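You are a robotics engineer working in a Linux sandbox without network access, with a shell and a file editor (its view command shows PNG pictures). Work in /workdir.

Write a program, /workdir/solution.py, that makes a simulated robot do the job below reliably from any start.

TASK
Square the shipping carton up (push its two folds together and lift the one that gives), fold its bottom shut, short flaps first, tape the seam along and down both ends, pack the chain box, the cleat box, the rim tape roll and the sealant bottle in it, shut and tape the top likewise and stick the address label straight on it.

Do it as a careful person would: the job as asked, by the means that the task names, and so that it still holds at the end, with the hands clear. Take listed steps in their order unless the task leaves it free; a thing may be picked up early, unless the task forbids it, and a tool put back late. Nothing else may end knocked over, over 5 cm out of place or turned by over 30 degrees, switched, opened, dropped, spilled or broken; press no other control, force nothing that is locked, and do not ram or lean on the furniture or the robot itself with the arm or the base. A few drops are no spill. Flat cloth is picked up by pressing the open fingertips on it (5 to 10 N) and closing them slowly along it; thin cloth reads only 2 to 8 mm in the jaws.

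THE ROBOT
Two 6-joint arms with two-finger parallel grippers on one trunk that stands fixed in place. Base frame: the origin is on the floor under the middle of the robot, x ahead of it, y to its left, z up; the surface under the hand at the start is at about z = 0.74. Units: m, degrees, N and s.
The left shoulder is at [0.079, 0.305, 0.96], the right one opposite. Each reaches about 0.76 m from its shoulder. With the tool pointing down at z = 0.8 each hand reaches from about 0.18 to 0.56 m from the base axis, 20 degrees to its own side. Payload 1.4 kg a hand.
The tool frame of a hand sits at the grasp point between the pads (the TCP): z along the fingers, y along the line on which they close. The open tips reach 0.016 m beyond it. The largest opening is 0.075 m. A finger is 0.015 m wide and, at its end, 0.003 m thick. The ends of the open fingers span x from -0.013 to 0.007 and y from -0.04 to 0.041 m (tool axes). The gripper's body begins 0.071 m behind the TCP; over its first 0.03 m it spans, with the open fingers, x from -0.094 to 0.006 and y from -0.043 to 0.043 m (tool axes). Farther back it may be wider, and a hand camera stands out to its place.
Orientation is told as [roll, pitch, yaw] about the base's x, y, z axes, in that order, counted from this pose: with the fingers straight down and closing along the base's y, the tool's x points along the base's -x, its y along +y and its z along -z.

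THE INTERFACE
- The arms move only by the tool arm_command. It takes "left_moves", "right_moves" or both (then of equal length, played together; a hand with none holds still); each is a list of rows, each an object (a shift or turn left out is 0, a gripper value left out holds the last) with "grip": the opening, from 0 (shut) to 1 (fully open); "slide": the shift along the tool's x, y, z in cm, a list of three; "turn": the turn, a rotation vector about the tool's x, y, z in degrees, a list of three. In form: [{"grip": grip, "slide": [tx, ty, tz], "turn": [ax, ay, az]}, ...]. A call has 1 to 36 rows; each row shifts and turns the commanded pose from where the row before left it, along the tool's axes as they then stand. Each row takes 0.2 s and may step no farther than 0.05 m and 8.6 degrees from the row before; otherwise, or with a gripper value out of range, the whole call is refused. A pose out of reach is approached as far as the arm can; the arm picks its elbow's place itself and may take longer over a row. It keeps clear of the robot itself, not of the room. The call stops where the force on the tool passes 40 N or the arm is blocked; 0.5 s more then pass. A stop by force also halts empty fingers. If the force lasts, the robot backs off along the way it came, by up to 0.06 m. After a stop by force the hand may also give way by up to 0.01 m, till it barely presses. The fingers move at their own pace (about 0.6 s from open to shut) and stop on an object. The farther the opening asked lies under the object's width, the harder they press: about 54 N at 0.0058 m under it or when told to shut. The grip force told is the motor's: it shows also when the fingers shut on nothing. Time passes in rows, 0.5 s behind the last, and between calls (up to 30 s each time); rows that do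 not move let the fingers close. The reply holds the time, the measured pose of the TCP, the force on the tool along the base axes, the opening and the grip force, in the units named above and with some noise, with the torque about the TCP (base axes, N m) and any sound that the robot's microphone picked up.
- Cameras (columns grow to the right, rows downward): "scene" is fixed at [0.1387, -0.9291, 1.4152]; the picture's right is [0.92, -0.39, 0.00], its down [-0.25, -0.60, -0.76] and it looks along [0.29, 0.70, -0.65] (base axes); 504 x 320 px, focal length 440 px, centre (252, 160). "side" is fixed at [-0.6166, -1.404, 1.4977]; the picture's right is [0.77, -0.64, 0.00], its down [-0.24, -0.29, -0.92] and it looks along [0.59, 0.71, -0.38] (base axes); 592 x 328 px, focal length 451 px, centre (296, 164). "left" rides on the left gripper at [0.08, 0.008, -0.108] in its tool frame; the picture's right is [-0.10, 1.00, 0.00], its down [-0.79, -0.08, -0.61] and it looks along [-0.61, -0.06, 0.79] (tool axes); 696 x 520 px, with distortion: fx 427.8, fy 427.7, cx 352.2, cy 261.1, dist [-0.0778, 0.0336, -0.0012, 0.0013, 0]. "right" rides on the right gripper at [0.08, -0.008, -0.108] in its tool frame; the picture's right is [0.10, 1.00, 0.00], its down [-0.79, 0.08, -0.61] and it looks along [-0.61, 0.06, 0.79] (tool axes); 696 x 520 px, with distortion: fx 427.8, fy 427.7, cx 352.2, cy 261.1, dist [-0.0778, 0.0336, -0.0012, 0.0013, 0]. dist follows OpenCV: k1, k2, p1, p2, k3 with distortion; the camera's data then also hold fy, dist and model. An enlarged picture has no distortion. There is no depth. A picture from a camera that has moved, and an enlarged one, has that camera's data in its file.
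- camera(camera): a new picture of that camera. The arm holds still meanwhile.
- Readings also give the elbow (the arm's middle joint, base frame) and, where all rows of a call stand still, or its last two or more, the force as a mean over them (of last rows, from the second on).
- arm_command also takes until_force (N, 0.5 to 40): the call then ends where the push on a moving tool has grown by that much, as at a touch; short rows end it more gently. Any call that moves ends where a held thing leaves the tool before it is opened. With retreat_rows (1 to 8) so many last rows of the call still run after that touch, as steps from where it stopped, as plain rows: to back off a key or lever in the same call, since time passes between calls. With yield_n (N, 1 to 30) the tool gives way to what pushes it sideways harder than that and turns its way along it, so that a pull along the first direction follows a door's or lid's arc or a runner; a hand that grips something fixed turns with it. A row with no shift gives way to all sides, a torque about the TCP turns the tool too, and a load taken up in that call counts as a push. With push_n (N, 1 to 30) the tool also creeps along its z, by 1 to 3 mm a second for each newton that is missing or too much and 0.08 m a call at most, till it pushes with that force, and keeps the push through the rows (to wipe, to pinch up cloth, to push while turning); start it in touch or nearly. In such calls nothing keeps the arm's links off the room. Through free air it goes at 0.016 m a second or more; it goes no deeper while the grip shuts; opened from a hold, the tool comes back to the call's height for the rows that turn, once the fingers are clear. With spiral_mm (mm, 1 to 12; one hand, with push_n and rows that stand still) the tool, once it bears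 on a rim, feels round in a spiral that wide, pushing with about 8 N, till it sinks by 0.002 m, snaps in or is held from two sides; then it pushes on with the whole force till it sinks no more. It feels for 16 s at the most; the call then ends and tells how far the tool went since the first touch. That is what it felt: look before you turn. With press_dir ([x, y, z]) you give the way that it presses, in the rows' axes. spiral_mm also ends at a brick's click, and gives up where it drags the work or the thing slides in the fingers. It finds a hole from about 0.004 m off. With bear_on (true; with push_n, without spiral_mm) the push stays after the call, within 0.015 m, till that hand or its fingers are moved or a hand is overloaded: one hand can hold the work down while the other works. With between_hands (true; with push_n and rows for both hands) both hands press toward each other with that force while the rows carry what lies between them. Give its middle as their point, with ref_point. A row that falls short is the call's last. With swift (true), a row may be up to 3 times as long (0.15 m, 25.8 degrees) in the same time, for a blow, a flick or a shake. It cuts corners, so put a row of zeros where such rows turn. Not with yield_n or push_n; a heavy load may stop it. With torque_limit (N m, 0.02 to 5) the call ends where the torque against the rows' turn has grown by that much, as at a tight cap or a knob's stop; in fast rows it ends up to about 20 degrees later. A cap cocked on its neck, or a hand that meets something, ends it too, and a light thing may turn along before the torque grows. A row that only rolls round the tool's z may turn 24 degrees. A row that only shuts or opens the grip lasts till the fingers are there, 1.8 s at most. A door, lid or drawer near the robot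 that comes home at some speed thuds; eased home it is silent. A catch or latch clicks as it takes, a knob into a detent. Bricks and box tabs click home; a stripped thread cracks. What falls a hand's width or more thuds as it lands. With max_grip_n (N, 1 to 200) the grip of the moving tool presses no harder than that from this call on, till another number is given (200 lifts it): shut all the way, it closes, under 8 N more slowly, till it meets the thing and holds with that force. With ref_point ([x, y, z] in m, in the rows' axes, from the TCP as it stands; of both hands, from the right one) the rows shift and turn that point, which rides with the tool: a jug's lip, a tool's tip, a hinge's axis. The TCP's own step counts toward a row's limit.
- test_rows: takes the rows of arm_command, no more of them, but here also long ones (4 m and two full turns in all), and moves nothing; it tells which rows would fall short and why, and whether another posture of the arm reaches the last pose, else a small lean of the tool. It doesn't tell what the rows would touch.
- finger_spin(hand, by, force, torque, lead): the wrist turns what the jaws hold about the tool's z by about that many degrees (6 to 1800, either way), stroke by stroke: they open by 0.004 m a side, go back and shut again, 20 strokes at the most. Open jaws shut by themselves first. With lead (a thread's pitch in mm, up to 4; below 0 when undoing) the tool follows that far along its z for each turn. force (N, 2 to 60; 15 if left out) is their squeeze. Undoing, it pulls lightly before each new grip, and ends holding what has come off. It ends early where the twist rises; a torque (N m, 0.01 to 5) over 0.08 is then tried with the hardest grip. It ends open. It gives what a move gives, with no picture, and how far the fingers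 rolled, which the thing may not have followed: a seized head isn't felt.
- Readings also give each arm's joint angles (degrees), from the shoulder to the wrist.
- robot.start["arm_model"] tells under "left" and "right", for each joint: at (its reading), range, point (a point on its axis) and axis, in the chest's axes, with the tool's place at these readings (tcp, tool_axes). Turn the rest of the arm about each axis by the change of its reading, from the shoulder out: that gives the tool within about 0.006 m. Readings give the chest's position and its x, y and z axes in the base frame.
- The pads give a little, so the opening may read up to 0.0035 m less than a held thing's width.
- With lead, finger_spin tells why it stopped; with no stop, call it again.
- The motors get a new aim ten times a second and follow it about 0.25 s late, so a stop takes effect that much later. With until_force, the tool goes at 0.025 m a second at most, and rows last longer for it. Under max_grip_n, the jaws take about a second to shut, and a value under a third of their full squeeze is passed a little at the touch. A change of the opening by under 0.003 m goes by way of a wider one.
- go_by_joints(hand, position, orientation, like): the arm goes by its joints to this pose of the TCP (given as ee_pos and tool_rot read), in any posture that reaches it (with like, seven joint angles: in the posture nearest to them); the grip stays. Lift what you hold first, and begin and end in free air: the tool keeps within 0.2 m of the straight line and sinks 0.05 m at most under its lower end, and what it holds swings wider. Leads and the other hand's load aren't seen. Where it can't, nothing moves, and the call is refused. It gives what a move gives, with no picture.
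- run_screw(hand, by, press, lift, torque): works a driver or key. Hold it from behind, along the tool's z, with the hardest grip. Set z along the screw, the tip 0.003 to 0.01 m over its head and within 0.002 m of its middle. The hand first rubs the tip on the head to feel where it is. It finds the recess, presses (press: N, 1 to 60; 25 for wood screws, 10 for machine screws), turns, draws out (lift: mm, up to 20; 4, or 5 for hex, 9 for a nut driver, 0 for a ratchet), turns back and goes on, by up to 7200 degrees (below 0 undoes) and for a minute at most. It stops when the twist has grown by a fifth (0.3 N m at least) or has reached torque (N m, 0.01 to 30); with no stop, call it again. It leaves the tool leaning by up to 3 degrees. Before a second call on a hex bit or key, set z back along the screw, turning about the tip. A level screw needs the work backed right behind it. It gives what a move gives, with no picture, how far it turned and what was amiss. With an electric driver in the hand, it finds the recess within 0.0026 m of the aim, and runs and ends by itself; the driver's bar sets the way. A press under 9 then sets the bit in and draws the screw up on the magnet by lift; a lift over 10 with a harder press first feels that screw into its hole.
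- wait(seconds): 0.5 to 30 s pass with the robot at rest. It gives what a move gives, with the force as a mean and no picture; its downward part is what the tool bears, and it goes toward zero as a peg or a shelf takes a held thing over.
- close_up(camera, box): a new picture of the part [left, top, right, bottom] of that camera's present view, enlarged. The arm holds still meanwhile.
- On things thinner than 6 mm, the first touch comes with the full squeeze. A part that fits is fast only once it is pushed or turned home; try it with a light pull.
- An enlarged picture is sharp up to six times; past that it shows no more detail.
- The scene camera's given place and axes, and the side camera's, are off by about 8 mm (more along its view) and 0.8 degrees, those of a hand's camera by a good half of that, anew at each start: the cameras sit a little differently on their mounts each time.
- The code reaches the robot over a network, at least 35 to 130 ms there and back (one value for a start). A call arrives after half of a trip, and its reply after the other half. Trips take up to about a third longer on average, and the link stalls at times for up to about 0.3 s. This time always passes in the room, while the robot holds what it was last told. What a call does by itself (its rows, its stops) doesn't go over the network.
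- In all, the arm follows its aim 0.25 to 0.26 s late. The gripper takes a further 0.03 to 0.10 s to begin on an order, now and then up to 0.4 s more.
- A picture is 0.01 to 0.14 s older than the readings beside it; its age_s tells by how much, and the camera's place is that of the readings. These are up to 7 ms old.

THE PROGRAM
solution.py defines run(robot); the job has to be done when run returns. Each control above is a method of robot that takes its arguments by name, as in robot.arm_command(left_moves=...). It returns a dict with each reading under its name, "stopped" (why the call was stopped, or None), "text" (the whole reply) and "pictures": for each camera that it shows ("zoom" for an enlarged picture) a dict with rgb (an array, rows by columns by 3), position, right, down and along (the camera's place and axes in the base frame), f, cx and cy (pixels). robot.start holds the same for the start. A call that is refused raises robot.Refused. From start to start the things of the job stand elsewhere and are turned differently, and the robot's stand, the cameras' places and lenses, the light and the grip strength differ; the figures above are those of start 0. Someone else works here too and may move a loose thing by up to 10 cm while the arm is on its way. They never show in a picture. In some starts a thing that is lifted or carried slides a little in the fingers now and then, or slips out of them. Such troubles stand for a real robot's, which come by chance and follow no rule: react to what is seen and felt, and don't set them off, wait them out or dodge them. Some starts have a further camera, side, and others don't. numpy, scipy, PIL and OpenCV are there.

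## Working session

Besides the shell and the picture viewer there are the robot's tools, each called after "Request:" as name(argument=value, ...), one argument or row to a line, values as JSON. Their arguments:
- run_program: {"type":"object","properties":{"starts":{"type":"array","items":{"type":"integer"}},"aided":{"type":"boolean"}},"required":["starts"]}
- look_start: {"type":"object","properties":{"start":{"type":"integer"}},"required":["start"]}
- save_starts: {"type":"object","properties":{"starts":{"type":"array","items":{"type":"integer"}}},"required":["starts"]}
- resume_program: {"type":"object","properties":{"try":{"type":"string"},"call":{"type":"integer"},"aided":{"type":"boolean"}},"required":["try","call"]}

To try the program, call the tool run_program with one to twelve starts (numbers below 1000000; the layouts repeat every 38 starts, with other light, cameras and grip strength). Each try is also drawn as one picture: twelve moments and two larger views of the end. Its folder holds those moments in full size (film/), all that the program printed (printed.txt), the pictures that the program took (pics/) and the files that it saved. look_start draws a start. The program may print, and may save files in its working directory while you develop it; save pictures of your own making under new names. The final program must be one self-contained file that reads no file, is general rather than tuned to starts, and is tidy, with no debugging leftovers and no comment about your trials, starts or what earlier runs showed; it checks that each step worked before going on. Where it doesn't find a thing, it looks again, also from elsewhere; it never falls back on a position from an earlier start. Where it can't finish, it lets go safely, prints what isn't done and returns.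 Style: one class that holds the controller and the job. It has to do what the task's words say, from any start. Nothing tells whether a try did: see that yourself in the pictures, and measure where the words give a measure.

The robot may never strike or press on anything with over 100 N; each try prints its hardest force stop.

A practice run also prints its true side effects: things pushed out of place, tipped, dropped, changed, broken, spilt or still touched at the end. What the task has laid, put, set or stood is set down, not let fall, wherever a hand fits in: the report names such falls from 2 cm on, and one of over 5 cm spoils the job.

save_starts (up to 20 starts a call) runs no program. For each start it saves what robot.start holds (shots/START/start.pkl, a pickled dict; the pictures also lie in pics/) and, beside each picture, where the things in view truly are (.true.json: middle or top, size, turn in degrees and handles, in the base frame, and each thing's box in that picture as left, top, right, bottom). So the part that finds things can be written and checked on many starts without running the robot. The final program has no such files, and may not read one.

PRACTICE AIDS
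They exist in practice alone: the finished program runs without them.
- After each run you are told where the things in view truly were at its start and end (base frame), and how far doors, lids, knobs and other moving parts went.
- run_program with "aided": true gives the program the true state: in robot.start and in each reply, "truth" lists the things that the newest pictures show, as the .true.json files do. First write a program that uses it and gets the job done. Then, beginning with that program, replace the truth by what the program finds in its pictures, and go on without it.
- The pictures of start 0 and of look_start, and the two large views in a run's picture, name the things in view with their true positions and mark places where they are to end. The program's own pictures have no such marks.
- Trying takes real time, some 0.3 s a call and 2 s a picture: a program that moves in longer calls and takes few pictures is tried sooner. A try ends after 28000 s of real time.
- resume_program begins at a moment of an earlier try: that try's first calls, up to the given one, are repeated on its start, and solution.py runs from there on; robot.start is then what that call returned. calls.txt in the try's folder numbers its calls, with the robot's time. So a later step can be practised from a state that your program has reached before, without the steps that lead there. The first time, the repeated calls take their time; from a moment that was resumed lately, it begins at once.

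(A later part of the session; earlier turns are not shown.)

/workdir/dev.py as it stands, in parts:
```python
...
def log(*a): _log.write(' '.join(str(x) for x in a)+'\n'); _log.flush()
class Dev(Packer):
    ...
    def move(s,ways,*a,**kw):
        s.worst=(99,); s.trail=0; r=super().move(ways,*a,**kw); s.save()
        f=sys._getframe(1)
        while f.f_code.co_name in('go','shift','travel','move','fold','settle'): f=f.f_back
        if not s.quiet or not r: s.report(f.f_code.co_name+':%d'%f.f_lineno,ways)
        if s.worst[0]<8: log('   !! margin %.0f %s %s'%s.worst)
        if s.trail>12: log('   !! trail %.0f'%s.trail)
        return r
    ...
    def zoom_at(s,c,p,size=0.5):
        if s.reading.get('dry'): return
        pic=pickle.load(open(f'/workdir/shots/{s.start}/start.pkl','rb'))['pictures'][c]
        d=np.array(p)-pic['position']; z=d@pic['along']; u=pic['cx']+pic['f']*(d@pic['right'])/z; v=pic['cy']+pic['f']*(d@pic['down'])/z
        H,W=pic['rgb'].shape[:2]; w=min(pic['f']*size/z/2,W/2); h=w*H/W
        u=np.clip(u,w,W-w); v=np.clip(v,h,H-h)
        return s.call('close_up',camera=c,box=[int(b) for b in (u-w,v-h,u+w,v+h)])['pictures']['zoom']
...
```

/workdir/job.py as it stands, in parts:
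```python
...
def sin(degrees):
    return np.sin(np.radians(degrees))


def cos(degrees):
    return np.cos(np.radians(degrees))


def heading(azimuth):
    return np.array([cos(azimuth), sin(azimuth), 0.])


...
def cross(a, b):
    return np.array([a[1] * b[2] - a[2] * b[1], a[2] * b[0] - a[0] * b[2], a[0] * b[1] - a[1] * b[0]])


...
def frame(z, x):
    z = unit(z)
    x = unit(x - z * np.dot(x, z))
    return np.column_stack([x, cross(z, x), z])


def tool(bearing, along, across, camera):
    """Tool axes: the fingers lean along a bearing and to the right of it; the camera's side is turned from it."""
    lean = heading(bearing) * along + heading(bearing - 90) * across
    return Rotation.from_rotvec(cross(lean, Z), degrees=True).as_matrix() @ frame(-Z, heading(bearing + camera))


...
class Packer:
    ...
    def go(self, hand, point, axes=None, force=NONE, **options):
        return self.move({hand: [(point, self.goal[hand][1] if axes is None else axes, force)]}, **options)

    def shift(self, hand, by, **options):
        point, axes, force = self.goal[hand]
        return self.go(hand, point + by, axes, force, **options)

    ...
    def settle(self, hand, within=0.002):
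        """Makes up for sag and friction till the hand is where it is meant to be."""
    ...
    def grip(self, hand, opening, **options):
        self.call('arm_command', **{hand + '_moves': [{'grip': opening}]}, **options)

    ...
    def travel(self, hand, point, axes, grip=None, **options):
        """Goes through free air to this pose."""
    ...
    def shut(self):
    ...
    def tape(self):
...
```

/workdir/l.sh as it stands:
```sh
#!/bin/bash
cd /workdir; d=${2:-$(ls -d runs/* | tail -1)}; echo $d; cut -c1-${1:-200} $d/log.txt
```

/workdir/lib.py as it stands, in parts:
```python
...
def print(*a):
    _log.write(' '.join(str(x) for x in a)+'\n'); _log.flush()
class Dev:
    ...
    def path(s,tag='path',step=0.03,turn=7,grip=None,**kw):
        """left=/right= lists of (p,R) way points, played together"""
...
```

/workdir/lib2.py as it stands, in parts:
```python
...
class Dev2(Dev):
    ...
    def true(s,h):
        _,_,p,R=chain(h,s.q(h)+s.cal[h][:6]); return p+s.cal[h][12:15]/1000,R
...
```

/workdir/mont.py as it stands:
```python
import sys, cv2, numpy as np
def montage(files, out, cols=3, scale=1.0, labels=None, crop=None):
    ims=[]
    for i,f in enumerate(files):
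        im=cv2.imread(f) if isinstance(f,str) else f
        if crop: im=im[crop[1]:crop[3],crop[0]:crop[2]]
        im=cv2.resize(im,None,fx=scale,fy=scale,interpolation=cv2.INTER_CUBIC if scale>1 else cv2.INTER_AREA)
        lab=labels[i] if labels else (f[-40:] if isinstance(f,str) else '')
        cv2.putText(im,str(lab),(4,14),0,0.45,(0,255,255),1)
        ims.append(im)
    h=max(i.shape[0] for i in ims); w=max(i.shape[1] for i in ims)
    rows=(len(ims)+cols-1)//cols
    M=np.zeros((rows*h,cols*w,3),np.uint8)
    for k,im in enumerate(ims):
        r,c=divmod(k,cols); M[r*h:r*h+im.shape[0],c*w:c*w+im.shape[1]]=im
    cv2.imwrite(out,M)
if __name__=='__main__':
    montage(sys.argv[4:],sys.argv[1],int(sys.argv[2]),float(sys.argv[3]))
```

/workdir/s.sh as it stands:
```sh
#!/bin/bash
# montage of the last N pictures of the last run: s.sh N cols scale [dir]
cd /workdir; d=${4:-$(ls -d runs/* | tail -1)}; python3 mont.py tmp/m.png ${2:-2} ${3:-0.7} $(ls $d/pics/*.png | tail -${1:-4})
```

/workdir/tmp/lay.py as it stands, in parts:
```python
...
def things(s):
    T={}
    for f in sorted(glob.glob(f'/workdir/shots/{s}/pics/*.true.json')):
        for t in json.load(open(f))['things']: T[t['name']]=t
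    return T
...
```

View /workdir/tmp/m.png

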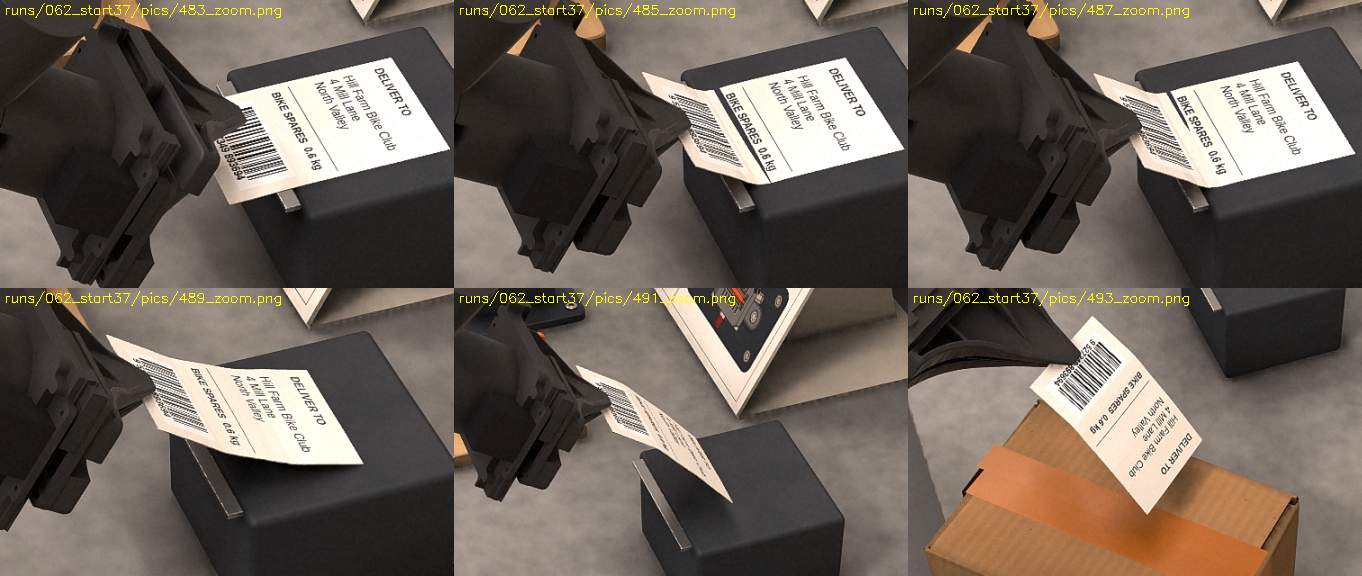

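```bash
cd /workdir; cat > solution.py <<'E'
import sys; sys.path.insert(0,'/workdir')
from dev import *
import job
def pose(tip,A,p,flip=1):
    z=A*cos(p)-Z*sin(p); y=A*sin(p)+Z*cos(p)
    return tip,frame(z,cross(y,z)*flip)
def run(robot):
    d=Dev(robot,37,('062_start37',424)); d.quiet=False
    c,seam,top=d.carton; D=heading(seam); N=heading(seam-90); o=np.r_[c[:2],top+.0015]+N*.036
    def see(tag,size=.25):
        d.zoom_at('scene',o+Z*.02,size); t=d.now.get('address label'); log(tag,t and (np.round((np.array(t['centre'])-o)@np.c_[D,N,Z]*1000),t['yaw'],t['tilt'],t['foot_top_z']))
    R=pose(o,-D,35)[1]
    def at(a,u): return o+D*a+Z*u,R
    d.go('left',*at(.011,.085),step=.006); d.settle('left'); see('hover')
    for a,u in ((.011,.07),(.024,.055),(.034,.035),(.039,.014)):
        d.shift('left',at(a,u)[0]-d.goal['left'][0],step=.004); see('%s %s'%(a,u))
    RR=tool(seam,25,18,150)
    d.travel('right',o-D*.005+Z*.03,RR,grip=0); d.move({'right':[(o-D*.005+Z*.003,RR),(o-D*.005,RR,-Z*5)]},step=.005); see('pressed')
    d.grip('left',.12); see('open')
    d.shift('left',D*.025+Z*.008,step=.004); see('back')
    d.shift('left',D*.04+Z*.04,step=.01); see('away')
E
tail -1 runs/062_start37/calls.txt
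```

```text
424 853.5 s close_up
```

Request:
resume_program(
  try="062_start37",
  call=424,
  aided=true,
)

```text
start 37: the program ran to its end; ended at 879 s after 22 calls; force stops 0; side effects: pk label is still touched; chain box was let fall 3 cm into its place; cleat box was let fall 3 cm into its place; picture: runs/063_start37/film.png
truly, at the start (base frame, m): shipping carton middle [0.515, -0.165, 0.742], turned -90.0 degrees; chain box middle [0.539, 0.225, 0.754], turned -13.0 degrees; shipping carton inside top [0.468, -0.165, 0.818], turned -90.0 degrees; cleat box middle [0.376, 0.013, 0.753], turned -174.0 degrees; rim tape roll middle [0.598, -0.029, 0.753], turned -8.0 degrees; sealant bottle middle [0.329, 0.147, 0.777], turned -115.0 degrees; address label middle [0.59, 0.11, 0.815], turned -90.0 degrees; shipping carton front bottom flap middle [0.424, -0.165, 0.742], turned to 0.0 degrees (shut 90.0, open 0.0); shipping carton left bottom flap middle [0.428, -0.135, 0.748], turned to 0.0 degrees (shut 90.0, open 0.0); shipping carton back bottom flap middle [0.424, -0.315, 0.751], turned to 0.0 degrees (shut 90.0, open 0.0); shipping carton right bottom flap middle [0.428, -0.345, 0.744], turned to -0.0 degrees (shut 90.0, open 0.0); shipping carton left wall middle [0.515, -0.135, 0.748], turned to 2.0 degrees (shut 90.0, open 0.0); shipping carton back wall middle [0.515, -0.315, 0.751], turned to 178.0 degrees (shut 90.0, open 0.0); shipping carton right wall middle [0.515, -0.345, 0.744], turned to 2.0 degrees (shut 90.0, open 0.0); pad pin middle [0.465, 0.348, 0.766], turned 14.0 degrees; shipping carton left top flap middle [0.602, -0.135, 0.748], turned to 0.0 degrees (shut 90.0, open 0.0)
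truly, at the end (base frame, m): shipping carton middle [0.458, -0.102, 0.795], turned -48.0 degrees; address label middle [0.434, -0.132, 0.85], turned -138.0 degrees; shipping carton front top flap middle [0.43, -0.127, 0.848], turned to 90.3 degrees (shut 90.0, open 0.0); shipping carton right top flap middle [0.449, -0.208, 0.843], turned to 91.8 degrees (shut 90.0, open 0.0); shipping carton back top flap middle [0.378, -0.184, 0.848], turned to 90.1 degrees (shut 90.0, open 0.0); shipping carton left top flap middle [0.359, -0.104, 0.843], turned to 92.4 degrees (shut 90.0, open 0.0); shipping carton right wall middle [0.476, -0.235, 0.795], turned to 87.4 degrees (shut 90.0, open 0.0); shipping carton back wall middle [0.35, -0.21, 0.795], turned to 92.6 degrees (shut 90.0, open 0.0); shipping carton front bottom flap middle [0.43, -0.127, 0.742], turned to 90.0 degrees (shut 90.0, open 0.0); shipping carton left wall middle [0.332, -0.077, 0.795], turned to 87.4 degrees (shut 90.0, open 0.0); label feeder middle [0.616, 0.11, 0.777], turned -90.0 degrees; carton leaflet middle [0.779, -0.24, 0.873], turned -90.0 degrees; red tape gun middle [0.502, -0.558, 0.769], turned 26.0 degrees; pad pin middle [0.465, 0.349, 0.766], turned 9.0 degrees; transport wedge middle [0.535, 0.344, 0.779], turned -90.0 degrees; pin board middle [0.5, 0.345, 0.754], turned -90.0 degrees
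truly, parts that move: shipping carton front bottom flap turns from 90 (shut) to 0 (open) degrees: 0 at the start, 0 to 90 on the way, 90 at the end; shipping carton left bottom flap turns from 90 (shut) to 0 (open) degrees: 0 at the start, 0 to 0 on the way, 0 at the end; shipping carton back bottom flap turns from 90 (shut) to 0 (open) degrees: 0 at the start, 0 to 0 on the way, 0 at the end; shipping carton right bottom flap turns from 90 (shut) to 0 (open) degrees: -0 at the start, -0 to -0 on the way, -0 at the end; shipping carton left wall turns from 90 (shut) to 0 (open) degrees: 2 at the start, 2 to 87.4 on the way, 87.4 at the end; shipping carton back wall turns from 90 (shut) to 0 (open) degrees: 178 at the start, 92.6 to 178 on the way, 92.6 at the end; shipping carton right wall turns from 90 (shut) to 0 (open) degrees: 2 at the start, 2 to 87.4 on the way, 87.4 at the end; shipping carton left top flap turns from 90 (shut) to 0 (open) degrees: 0 at the start, 0 to 92.4 on the way, 92.4 at the end
```

```bash
cd /workdir; ./l.sh 200; ./s.sh 9 3 0.9
```

```text
runs/063_start37
resumed 853.4 853.5
[425 855s] run:14 |l [0.422 -0.125 0.934] e[-2 -2 0] a0 F[1 -1 0] w0
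[426 856s] run:14 |l [0.424 -0.125 0.936] e[1 -1 2] a0 F[0 0 0] w0
[427 857s] run:14 |l [0.424 -0.124 0.935] e[0 0 1] a1 F[0 0 0] w0
hover (array([-19.,   1.,  52.]), -138.0, 47, [0.862, 0.942])
[429 858s] run:16 |l [0.424 -0.124 0.921] e[0 0 1] a1 F[0 0 -1] w0
0.011 0.07 (array([-20.,   1.,  39.]), -138.0, 46, [0.849, 0.928])
[431 860s] run:16 |l [0.415 -0.113 0.9 ] e[1 1 -4] a1 F[-1 1 1] w0
0.024 0.055 (array([-14.,   3.,  28.]), -138.0, 31, [0.849, 0.908])
[433 862s] run:16 |l [0.409 -0.107 0.884] e[1 0 0] a1 F[-1 1 0] w0
0.034 0.035 (array([-9.,  3., 21.]), -138.0, 21, [0.849, 0.892])
[435 864s] run:16 |l [0.406 -0.104 0.865] e[1 -1 2] a0 F[0 0 0] w0
0.039 0.014 (array([-6.,  3., 11.]), -138.0, 1, [0.849, 0.873])
[438 872s] run:18 |r [0.433 -0.138 0.881] e[-1 -2 2] a0 F[0 0 -1] w0
[439 874s] run:18 |r [0.433 -0.139 0.853] e[-1 -3 4] a1 F[0 1 -7] w0
pressed (array([-6.,  3., 11.]), -138.0, 1, [0.849, 0.872])
open (array([-4.,  3.,  9.]), -138.0, 1, [0.849, 0.869])
[443 877s] run:20 |l [0.388 -0.084 0.867] e[0 1 -5] a1 F[-2 1 1] w8
back (array([-2.,  2.,  0.]), -138.0, 1, [0.849, 0.851])
[445 879s] run:21 |l [0.362 -0.054 0.907] e[1 0 -4] a1 F[-3 2 2] w8
away (array([-2.,  2.,  0.]), -138.0, 1, [0.849, 0.851])
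```

View /workdir/tmp/m.png

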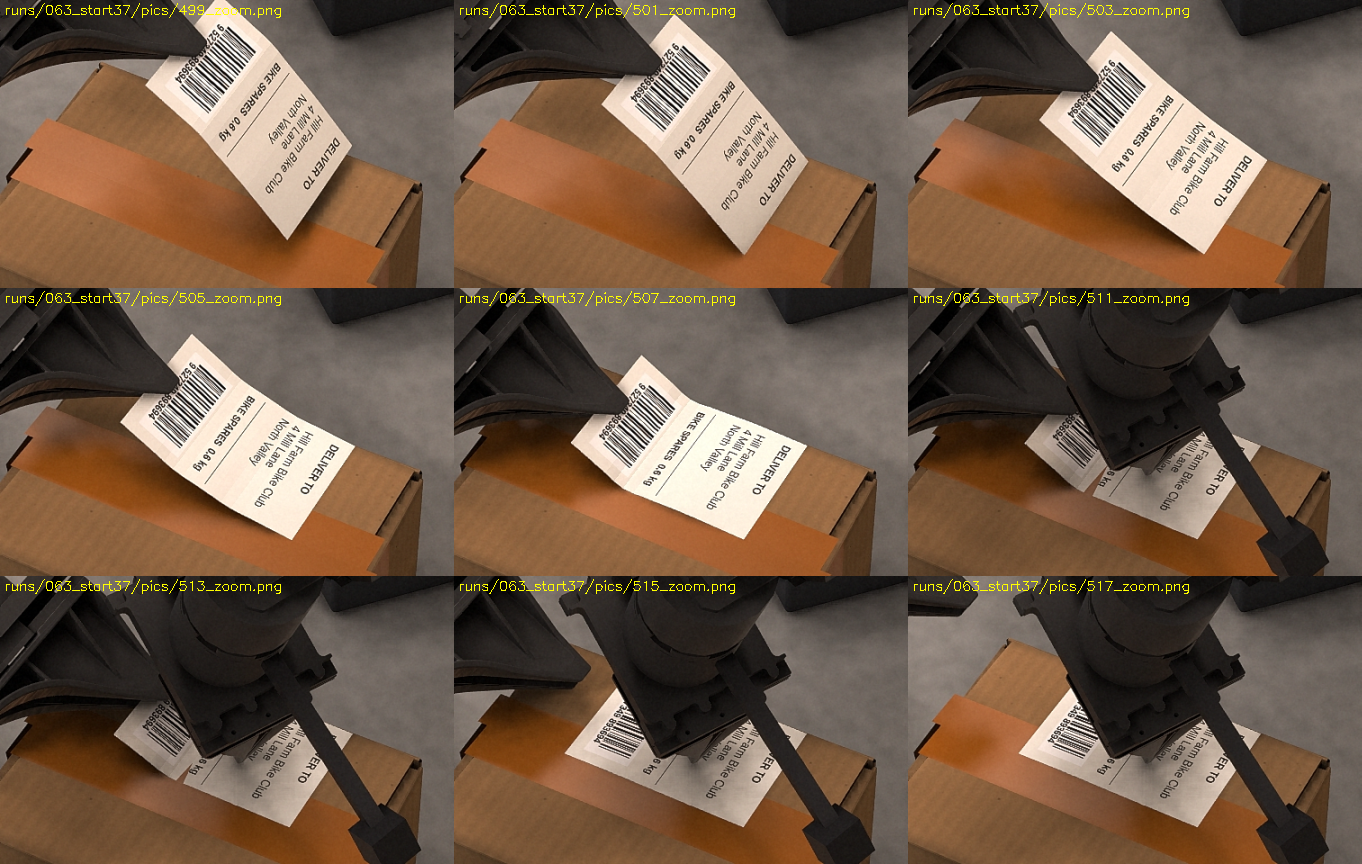

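```bash
cd /workdir
python3 mont.py tmp/m.png 4 0.7 $(for s in 0 1 3 4 5 8 9 12 13 16 19 22 27 29 33 35; do echo shots/$s/pics/000_scene.png; done)
```

```text
(no output)
```

View /workdir/tmp/m.png

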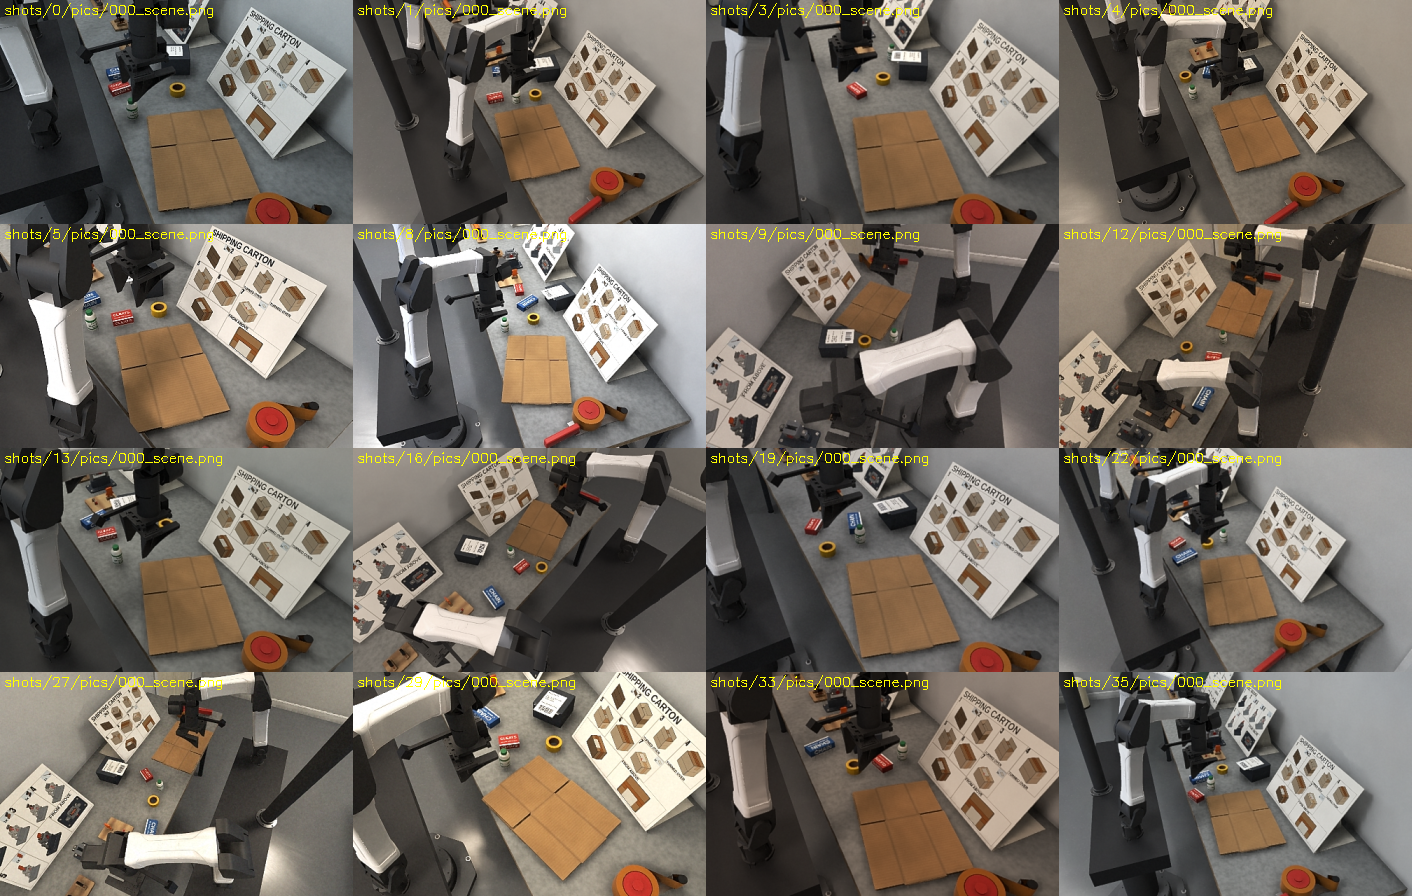

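```bash
cd /workdir; cat study1.py; cat study3.py; cat vis.py | head -40; cat runs/011_start37/solution.py; cat shots/37/pics/000_left.json | head -c 900
```

```text
import pickle,sys
from vis import *
from mont import montage
from scipy.optimize import least_squares
from scipy.ndimage import map_coordinates, gaussian_filter1d
from scipy.sparse import lil_matrix
np.set_printoptions(precision=3,suppress=True,linewidth=200)
def gmask(pics):
    m=np.max([p['rgb'].max(2) for p in pics],0)<95
    return cv2.dilate(m.astype(np.uint8),np.ones((9,9)))>0
def flat_edges(c):
    u=rot([0,0,1],c['yaw'])@[1,0,0]; v=np.cross([0,0,1],u); o=np.array(c['centre'])*[1,1,0]
    def P(a,b): return o+u*a+v*b+[0,0,0.7528 if a>0.045 else 0.7528-(0.045-a)*0.035]
    E=[]
    def add(a,b,inside,n):
        for t in (np.arange(n)+0.5)/n:
            q=np.array(a)+(np.array(b)-a)*t; d=unit(np.array(b)-a)
            E.append((P(*q),P(*(q+d*0.002)),P(*(q+np.array(inside)*0.002))))
    for s in (1,-1):
        add((-0.098,s*0.124),(0.038,s*0.124),(0,-s),10); add((0.052,s*0.128),(0.248,s*0.128),(0,-s),14)
        add((-0.102,s*0.056),(-0.102,s*0.12),(1,0),5); add((0.252,s*0.058),(0.252,s*0.124),(-1,0),5)
        add((0.042,s*0.058),(0.042,s*0.12),(-1,0),5); add((0.048,s*0.058),(0.048,s*0.12),(1,0),5)
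    add((-0.105,-0.045),(-0.105,0.045),(1,0),6); add((0.255,-0.048),(0.255,0.048),(-1,0),6)
    return np.array(E)
def search(cam,ch,mask,E,p,R,rng):
    a=cam.proj(E[:,0],p,R); b=cam.proj(E[:,1],p,R); c=cam.proj(E[:,2],p,R)
    t=b-a; n=np.stack([t[:,1],-t[:,0]],1); n/=np.linalg.norm(n,axis=1)[:,None]+1e-9; n*=-np.sign(((c-a)*n).sum(1))[:,None]
    k=np.arange(-rng-2,rng+2.01,0.5); S=a[:,None]+n[:,None]*k[None,:,None]
    prof=map_coordinates(ch,[S[...,1],S[...,0]],order=1,mode='nearest'); bad=map_coordinates(mask.astype(float),[S[...,1],S[...,0]],order=1,cval=1)>0
    g=-gaussian_filter1d(prof,1.5,axis=1,order=1,mode='nearest'); g[bad]=0; g[:,:4]=0; g[:,-4:]=0
    j=(g*np.exp(-0.5*(k/(rng*1.0))**2)).argmax(1); i=np.arange(len(a)); ok=(g[i,j]>2.0)&~bad[i,len(k)//2]
    jm,jp=np.clip(j-1,0,None),np.clip(j+1,None,len(k)-1); den=g[i,jm]-2*g[i,j]+g[i,jp]
    off=k[j]+0.25*(g[i,jm]-g[i,jp])/np.where(den<-1e-6,den,-1e9)
    return E[ok,0],(a+n*off[:,None])[ok],n[ok]
def pose(cam,x): return cam.p+x[:3],Rot.from_rotvec(x[3:6]).as_matrix()@cam.R
def run(name):
    c,am,out=pickle.load(open(f'runs/{name}/cal.pkl','rb'))
    masks={h:gmask([o[2] for o in out if o[0]==h]) for h in ('left','right')}
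    E=flat_edges(c); cams=[Cam(o[2]) for o in out]; Xs=[]; EM=[]
    chs=[cv2.GaussianBlur(cam.rgb[...,0].astype(np.float32)-cam.rgb[...,2],(0,0),0.8) for cam in cams]
    for k,cam in enumerate(cams):
        x=np.zeros(6)
        for rng in (45,30,20,10,6,4):
            P,uv,n=search(cam,chs[k],masks[out[k][0]],E,*pose(cam,x),rng)
            f=lambda x: np.concatenate([((cam.proj(P,*pose(cam,x))-uv)*n).sum(1)/(rng/6),x[:3]/0.008,x[3:]/0.06])
            x=least_squares(f,x,loss='soft_l1').x
        Xs.append(x); EM.append((P,uv,n))
    sift=cv2.SIFT_create(); x0=c['centre'][0]+0.15; F=[]
    for k,cam in enumerate(cams):
        c2=Cam(out[k][2]); c2.p,c2.R=pose(cam,Xs[k]); b=rot([0,1,0],25)@[0,0,1]
        o=np.array([x0,c['centre'][1]+0.25,0.74])+b*0.36
        im,uv=c2.warp(o,[0,-1,0],-b,600,360,0.001); m,_=c2.warp(o,[0,-1,0],-b,600,360,0.001,(~masks[out[k][0]]).astype(np.uint8)*255)
        kp,de=sift.detectAndCompute(cv2.cvtColor(im,cv2.COLOR_RGB2GRAY),cv2.erode(m,np.ones((9,9))))
        q=np.array([a.pt for a in kp]).reshape(-1,2); W=o+q[:,:1]*0.001*np.array([0,-1,0])-q[:,1:]*0.001*b
        F.append((q,de,c2.proj(W),W))
    M=[]; bf=cv2.BFMatcher()
    for i in range(len(cams)):
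        for j in range(i):
            if len(F[i][0])<10 or len(F[j][0])<10: continue
            mm=np.array([(a.queryIdx,a.trainIdx) for a,b in bf.knnMatch(F[i][1],F[j][1],k=2) if a.distance<0.75*b.distance]).reshape(-1,2)
            if len(mm)<12: continue
            H,inl=cv2.findHomography(F[i][0][mm[:,0]],F[j][0][mm[:,1]],cv2.RANSAC,1.5)
            if inl is None or inl.sum()<12: continue
            mm=mm[inl[:,0]>0]; mm=mm[np.random.default_rng(0).permutation(len(mm))[:14]]
            M.append((i,j,cams[i].norm(F[i][2][mm[:,0]]),F[j][2][mm[:,1]]))
    N=len(cams); x=np.concatenate(Xs+[[x0,25,0]])
    def res(x,sp=False):
        Ps=[pose(cams[k],x[6*k:6*k+6]) for k in range(N)]; r=[]; dep=[]
        nrm=rot([0,0,1],x[-1])@rot([0,1,0],x[-2])@[1,0,0]; o=np.array([x[-3],c['centre'][1],0.74])
        for k in range(N):
            P,uv,n=EM[k]; r.append(np.concatenate([((cams[k].proj(P,*Ps[k])-uv)*n).sum(1)/0.6,x[6*k:6*k+3]/0.02,x[6*k+3:6*k+6]/0.1])); dep.append([k])
        for i,j,a,b in M:
            d=np.column_stack([a,np.ones(len(a))])@Ps[i][1].T; W=Ps[i][0]+d*(((o-Ps[i][0])@nrm)/(d@nrm))[:,None]
            r.append((cams[j].proj(W,*Ps[j])-b).ravel()/1.5); dep.append([i,j])
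        if sp:
            S=lil_matrix((sum(map(len,r)),len(x))); a=0
            for rr,dd in zip(r,dep):
                for k in dd: S[a:a+len(rr),6*k:6*k+6]=1
                S[a:a+len(rr),-3:]=1; a+=len(rr)
            return S
        return np.concatenate(r)
    from scipy.optimize._numdiff import approx_derivative, group_columns
    for it in range(4):
        S=res(x,True); G=group_columns(S)
        for _ in range(3):
            r=res(x); J=approx_derivative(res,x,method='2-point',sparsity=(S,G)); w=1/(1+(r/(2 if it else 6))**2)
            A=(J.T@J.multiply(w[:,None])).toarray(); x=x-np.linalg.solve(A,J.T@(w*r))
        EM[:]=[search(cams[k],chs[k],masks[out[k][0]],E,*pose(cams[k],x[6*k:6*k+6]),(10,5,3,3)[it]) for k in range(N)]
    sd=np.sqrt(np.diag(np.linalg.inv(A)))
    print(name,'card',x[-3:],'med res',np.median(abs(r)),len(M))
    T=[(out[k][0],out[k][1],cams[k].p,cams[k].R,*pose(cams[k],x[6*k:6*k+6]),sd[6*k:6*k+6]) for k in range(N)]
    pickle.dump((am,T,masks),open(f'tmp/true_{name}.pkl','wb'))
    if name.endswith('37'):
        for k in range(0,N,2): print(out[k][0][0],np.round(np.delete(out[k][1][out[k][0]+'_joint angles'],2)),np.round(x[6*k:6*k+3]*1000,1),np.round(np.degrees(x[6*k+3:6*k+6]),1),np.round(sd[6*k:6*k+3].max()*1000,1))
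for n in sys.argv[1:]: run(n)
import pickle
from kin import *
exec(open('study2.py').read().split("def build")[0].split("h,r=D[0]")[0]); exec("def grav"+open('study2.py').read().split("def grav")[1].split("def build")[0])
def build(T,mode):
    rows=[];ys=[];qp=None;lam=None
    for h,r,p0,R0_,p1,R1,sd in T:
        q=np.delete(r[h+'_joint angles'],2); P,A,p,R=chain(h,q); g=grav(P,A,p,R)
        J=np.vstack([np.cross(A,p0-P).T,A.T])*np.pi/180
        M=np.block([[R0_*0.001,np.zeros((3,3))],[np.zeros((3,3)),R0_*np.pi/180]])
        cols=[J,M]; lam=[2]*6+[4]*3+[.5]*3
        tr=lambda *v: np.vstack([np.array(v).T*0.001,np.zeros((3,len(v)))])
        if 'g' in mode: cols.append((J*g)[:,1:5]); lam+=[.3,.3,1,1]
        if 'B' in mode: cols.append(tr(*np.eye(3))); lam+=[5]*3
        if 'T' in mode: cols.append(np.vstack([np.cross(np.eye(3)[:2],p0-P[0]).T,np.eye(3)[:2].T])*np.pi/180); lam+=[1]*2
        if 'L' in mode: cols.append(tr(unit(P[2]-P[1]),unit(P[3]-P[2]),unit(P[4]-P[3]),A[1])); lam+=[5]*4
        if 'b' in mode: cols.append(J*np.sign(q-qp) if qp is not None else J*0); lam+=[.3]*6
        if 'l' in mode: cols.append(J*(q-[0,0,100,50,90,0])/100); lam+=[1]*6
        qp=q
        y=np.concatenate([p1-p0,Rot.from_matrix(R1@R0_.T).as_rotvec()])
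        w=np.array([1000]*3+[300]*3)/max(1,sd[:3].max()*1000/0.8)
        rows.append(np.hstack(cols)*w[:,None]); ys.append(y*w)
    return np.vstack(rows),np.concatenate(ys),1/np.array(lam)
for mode in ('','g','B','T','L','b','l','BT','BTL','gBTL'):
    s=[];xs=[]
    for n,h,T in D:
        A,y,lam=build(T,mode); w=np.ones(len(y))
        for _ in range(9):
            x=np.linalg.solve((A*w[:,None]).T@A+np.diag(lam**2),(A*w[:,None]).T@y); r=y-A@x; e=np.sqrt((r.reshape(-1,6)**2).mean(1)); w=np.repeat(1/(1+(e/1.5)**2),6)
        s.append(np.median(e)); xs.append(x)
        if mode=='': print(n,h,np.round(e,1))
    print(mode,np.array(s))
    if mode in ('','BTL','B'): print(np.round(xs,1))
import cv2, numpy as np
from kin import *
class Cam:
    def __init__(s,pic):
        s.rgb=pic['rgb']; s.p=np.array(pic['position'],float)
        R=np.column_stack([pic['right'],pic['down'],pic['along']]); s.R=Rot.from_matrix(R).as_matrix()
        s.K=np.array([[pic['f'],0,pic['cx']],[0,pic.get('fy',pic['f']),pic['cy']],[0,0,1.]]); s.dist=np.array(pic.get('dist',np.zeros(5)),float)
    def proj(s,P,p=None,R=None):
        p=s.p if p is None else p; R=s.R if R is None else R
        c=(np.asarray(P)-p)@R; z=np.maximum(c[...,2],1e-3); x=c[...,0]/z; y=c[...,1]/z
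        k1,k2,p1,p2,k3=s.dist; r2=np.minimum(x*x+y*y,2); g=1+k1*r2+k2*r2*r2
        return np.stack([s.K[0,0]*(x*g+2*p1*x*y+p2*(r2+2*x*x))+s.K[0,2]-0.5, s.K[1,1]*(y*g+p1*(r2+2*y*y)+2*p2*x*y)+s.K[1,2]-0.5],-1)
    def norm(s,uv): return cv2.undistortPoints(np.asarray(uv,float).reshape(-1,1,2)+0.5,s.K,s.dist).reshape(-1,2)
    def rays(s,uv):
        n=s.norm(uv); return np.column_stack([n,np.ones(len(n))])@s.R.T
    def onz(s,uv,z):
        d=s.rays(uv); return s.p+d*((z-s.p[2])/d[:,2])[:,None]
    def warp(s,o,a,b,w,h,res,img=None):
        g=np.stack(np.meshgrid(np.arange(w),np.arange(h)),-1)*res
        uv=s.proj(np.asarray(o)+g[...,:1]*np.asarray(a)+g[...,1:]*np.asarray(b)).astype(np.float32)
        return cv2.remap(s.rgb if img is None else img,uv[...,0],uv[...,1],cv2.INTER_LINEAR),uv
import sys; sys.path.insert(0,'/workdir')
from lib import *
def run(robot):
    d=Dev(robot); rng=np.random.default_rng(1)
    c=d.truth['shipping carton']; u=rot(Z,c['yaw'])@X
    mid=np.array(c['centre'])+u*0.075
    out=[]
    d.joints('left',[0.25,0.35,0.98],down(0))
    for h in ('right','left'):
        n=0
        while n<16:
            p,R=view_pose(h,mid+rng.normal(0,0.03,3)*[1,1,0],rng.uniform(0.3,0.55),rng.uniform(-100,70),rng.uniform(5,65),rng.uniform(-50,50))
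            m,q=margin(h,p,R)
            if m<6 or p[2]<0.87 or p[0]<0.2 or p[0]>0.5 or (h=='right' and p[1]>0.05): continue
            try: d.joints(h,p,R)
            except robot.Refused as e: print(e); continue
            r=d.call('wait',seconds=0.5); d.log('w',h)
            pic=d.cam(h); n+=1
            out.append((h,{k:v for k,v in r.items() if k not in('pictures','text')},pic))
        d.joints(h,[0.22,-0.5 if h=='right' else 0.35,0.98],down(0))
    pickle.dump((c,robot.start['arm_model'],out),open('cal.pkl','wb'))
{"position": [0.2306, 0.1322, 1.0847], "right": [0.0945, 0.9955, 0.0011], "down": [0.7842, -0.0751, 0.6159], "along": [0.6132, -0.0573, -0.7878], "f": 427.8, "cx": 352.2, "cy": 261.1, "fy": 427.7, "dist": [-0.0778, 0.0336, -0.0012, 0.0013, 0], "model": "radial", "age_s": 0.032}
```

```bash
cd /workdir; cat > tmp/lay2.py <<'E'
import sys; sys.path.insert(0,'/workdir'); sys.path.insert(0,'/workdir/tmp')
from lay import things
from job import *
import collections
cnt=collections.Counter()
for s in range(38):
    T=things(s); cnt.update(k for k in T if 'shipping' not in k)
    c=T.get('carton leaflet')
    f=lambda k:'%4d %4d %4d'%(T[k]['centre'][0]*1000,T[k]['centre'][1]*1000,T[k]['yaw']) if k in T else ' '*14
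    print('%2d'%s,'|'.join(f(k) for k in('carton leaflet','shipping carton','red tape gun','address label','pin board')))
print(cnt); print(T['carton leaflet'],T['pin board'],T.get('label feeder'))
E
python3 tmp/lay2.py
```

```text
 0               | 452 -319 -104|              | 527   68 -111| 450  245  -90
 1               | 395 -124 -103|              | 602  159 -106|              
 2               | 458  -77 -105|              | 540  210  -90| 450  445  -90
 3               | 473 -172  -99|              | 637  163 -114| 500  395  -90
 4               | 466 -256  -96|              | 558  -11  -94|              
 5               | 394 -130 -114|              | 524  183 -114|              
 6               | 441 -190  -87|              | 557  165 -118|              
 7               | 473 -260  -95|              | 593   -4  -89| 500  295  -90
 8               | 522 -163 -109|              | 715  129  -83| 550  395  -90
 9               | 480 -177 -104|              | 541   26  -76|              
10               | 465 -165  -90|              | 540  110  -90| 450  345  -90
11               | 401 -127  -95|              | 506  151  -89| 400  345  -90
12               | 417 -301  -84|              | 478  150 -118| 450  295  -90
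13               | 474 -215 -115|              | 492  196 -104|              
14               | 422 -195  -70|              | 595  156  -88|              
15               | 473 -178  -61|              | 690  113  -87| 550  345  -90
16               | 483 -189  -74|              | 639   88  -62| 500  345  -90
17               | 500 -320 -103|              | 597   64  -74| 500  245  -90
18               | 514 -250 -113|              | 648   70  -96|              
19               | 499 -289 -107|              | 658    0  -94| 500  245  -90
20               | 517 -172 -105|              | 628  120  -66|              
21               | 440 -218  -89|              | 590   60  -90| 500  295  -90
22               | 423 -178 -109|              | 415  194  -75|              
23               | 465 -115  -90|              | 540  160  -90| 450  395  -90
24               | 426 -168  -96|              | 526   61  -95|              
25               | 438 -292  -86|              | 548   72  -82| 500  245  -90
26               | 515  -65  -90|              | 590  210  -90|              
27               | 481 -263  -92|              | 722   13  -83|              
28               | 545 -236  -89|              | 525   90  -78| 500  295  -90
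29               | 492 -177  -74|              | 705   97  -58| 550  345  -90
30               | 425 -241  -84|              | 625   93 -106| 500  345  -90
31               | 382 -180  -90|              | 620    3  -86|              
32               | 455 -196  -72|              | 564  171  -74|              
33               | 460 -219 -101|              | 473  157 -101| 450  345  -90
34               | 340 -130  -82|              | 501  145  -87| 400  395  -90
35               | 495 -159  -96|              | 632   59  -79|              
36               | 522 -125  -87|              | 590  210  -90| 500  445  -90
37               | 515 -165  -90|              | 590  110  -90|              
Counter({'chain box': 38, 'cleat box': 38, 'rim tape roll': 38, 'sealant bottle': 38, 'address label': 38, 'pad pin': 32, 'pin board': 21, 'transport wedge': 20, 'pad board': 8, 'label feeder': 5})Traceback (most recent call last):
  File "/workdir/tmp/lay2.py", line 11, in <module>
    print(cnt); print(T['carton leaflet'],T['pin board'],T.get('label feeder'))
                      ~^^^^^^^^^^^^^^^^^^
KeyError: 'carton leaflet'
```

```bash
cd /workdir; cat > tmp/crops.py <<'E'
import json,cv2,numpy as np,glob
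rows=[]
for name in ('chain box','cleat box','rim tape roll','sealant bottle','address label'):
    C=[]
    for s in range(38):
        for cam in ('left','right'):
            j=json.load(open(f'shots/{s}/pics/000_{cam}.true.json'))
            for t in j['things']:
                if t['name']==name:
                    l,tp,r,b=t['box']
                    if l>10 and tp>10 and r<686 and b<510:
                        im=cv2.imread(f'shots/{s}/pics/000_{cam}.png'); m=max(r-l,b-tp)//2+8; cx,cy=(l+r)//2,(tp+b)//2
                        C.append((s,cv2.resize(cv2.getRectSubPix(im,(2*m,2*m),(cx,cy)),(130,130),interpolation=cv2.INTER_CUBIC)))
    print(name,len(C)); C=C[::max(len(C)//10,1)][:10]
    while len(C)<10: C.append((0,np.zeros((130,130,3),np.uint8)))
    rows.append(np.hstack([c for _,c in C]))
cv2.imwrite('tmp/m.png',np.vstack(rows))
E
python3 tmp/crops.py; python3 mont.py tmp/m2.png 4 0.5 $(for s in 0 8 11 15; do echo shots/$s/pics/000_left.png shots/$s/pics/000_right.png; done)
```

```text
Traceback (most recent call last):
  File "/workdir/tmp/crops.py", line 10, in <module>
    l,tp,r,b=t['box']
             ~^^^^^^^
KeyError: 'box'
```

View /workdir/tmp/m.png

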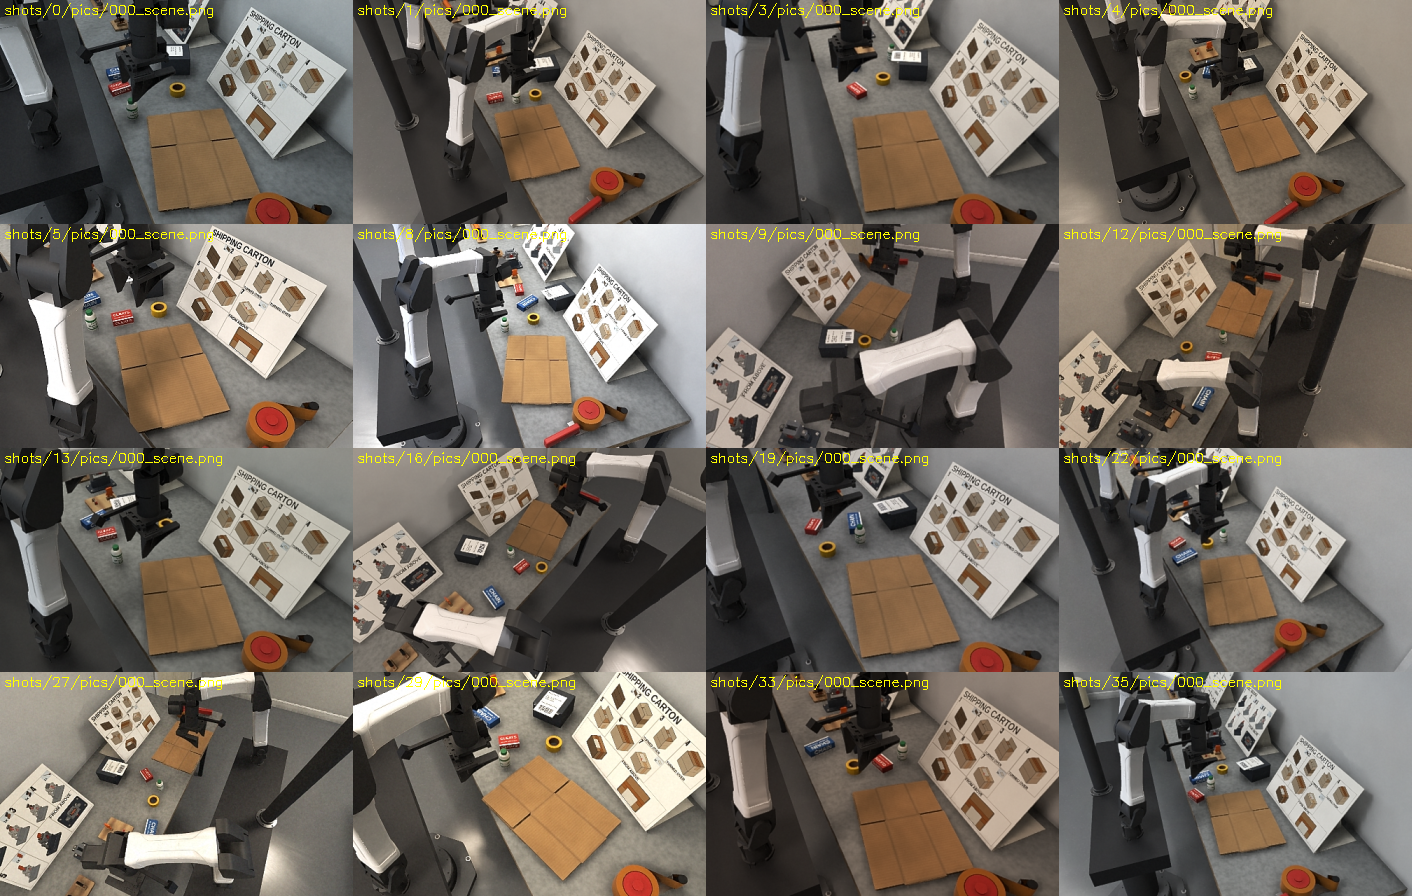

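View /workdir/tmp/m2.png

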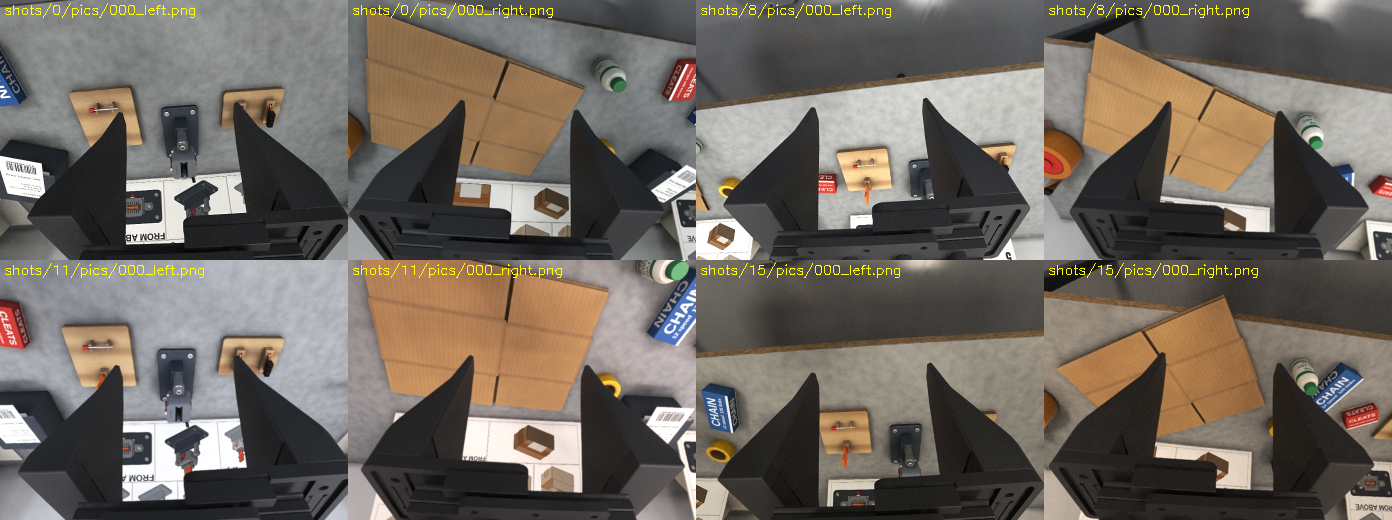

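```bash
cd /workdir; python3 -c "
import json; print(json.load(open('shots/0/pics/000_right.true.json'))['things'][1])"; k=$(python3 -c "
import json; print([k for k in json.load(open('shots/0/pics/000_right.true.json'))['things'][1] if 'box' in k or 'pic' in k or 'px' in k][0])"); sed -i "s/t\['box'\]/t['$k']/" tmp/crops.py; python3 tmp/crops.py
```

```text
{'name': 'chain box', 'centre': [0.338, 0.083, 0.754], 'size': [0.105, 0.05, 0.028], 'yaw': 1.0, 'tilt': 0, 'foot_top_z': [0.74, 0.768], 'box': [676, 185, 712, 252]}Traceback (most recent call last):
  File "/workdir/tmp/crops.py", line 10, in <module>
    l,tp,r,b=t['box']
             ~^^^^^^^
KeyError: 'box'
```

View /workdir/tmp/m.png

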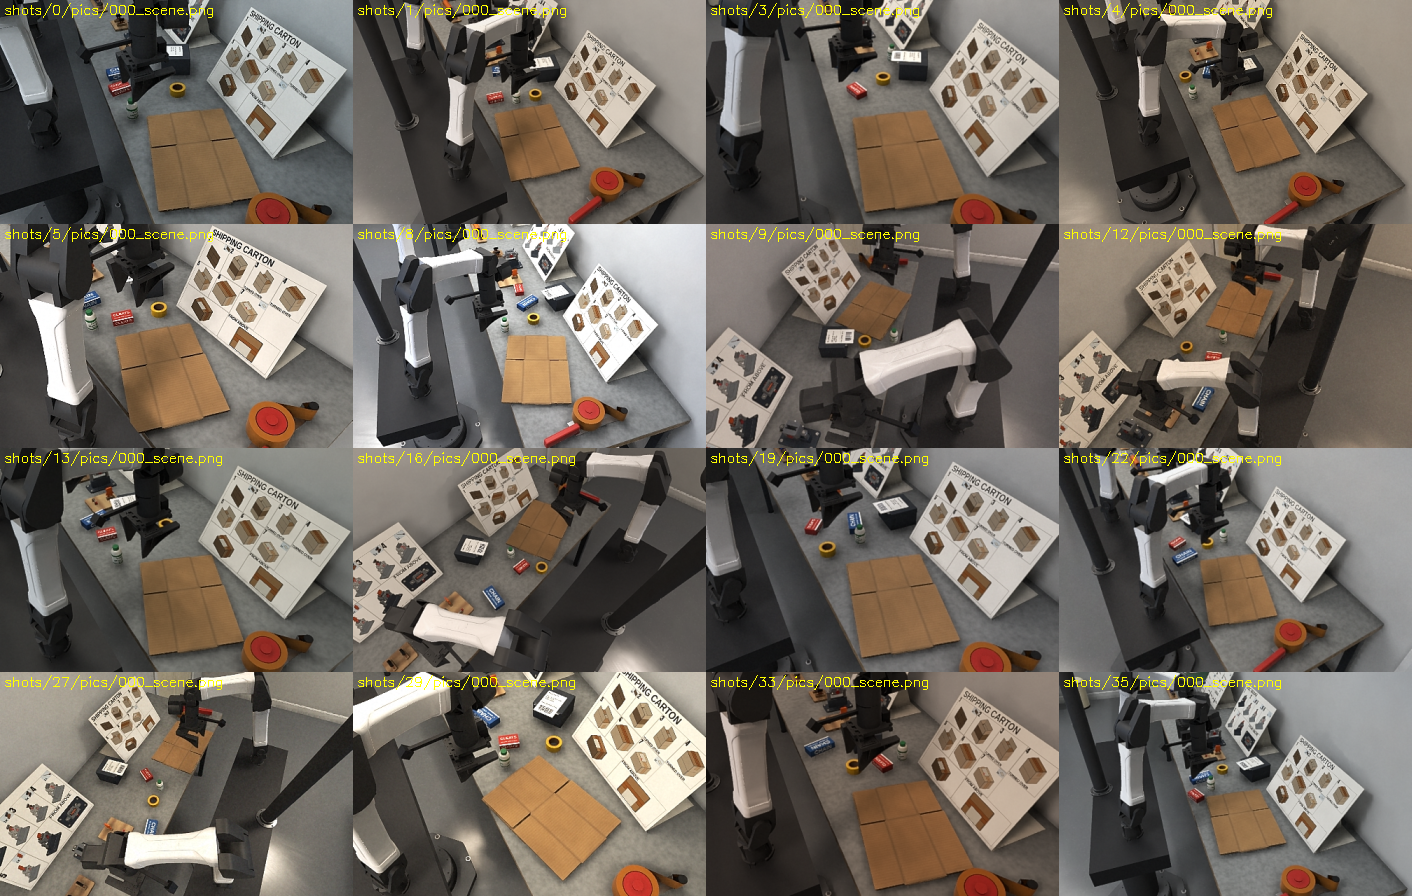

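```bash
cd /workdir; sed -i "s/if t\['name'\]==name:/if t['name']==name and 'box' in t:/" tmp/crops.py; python3 tmp/crops.py
```

```text
chain box 29
cleat box 46
rim tape roll 44
sealant bottle 37
address label 34
```

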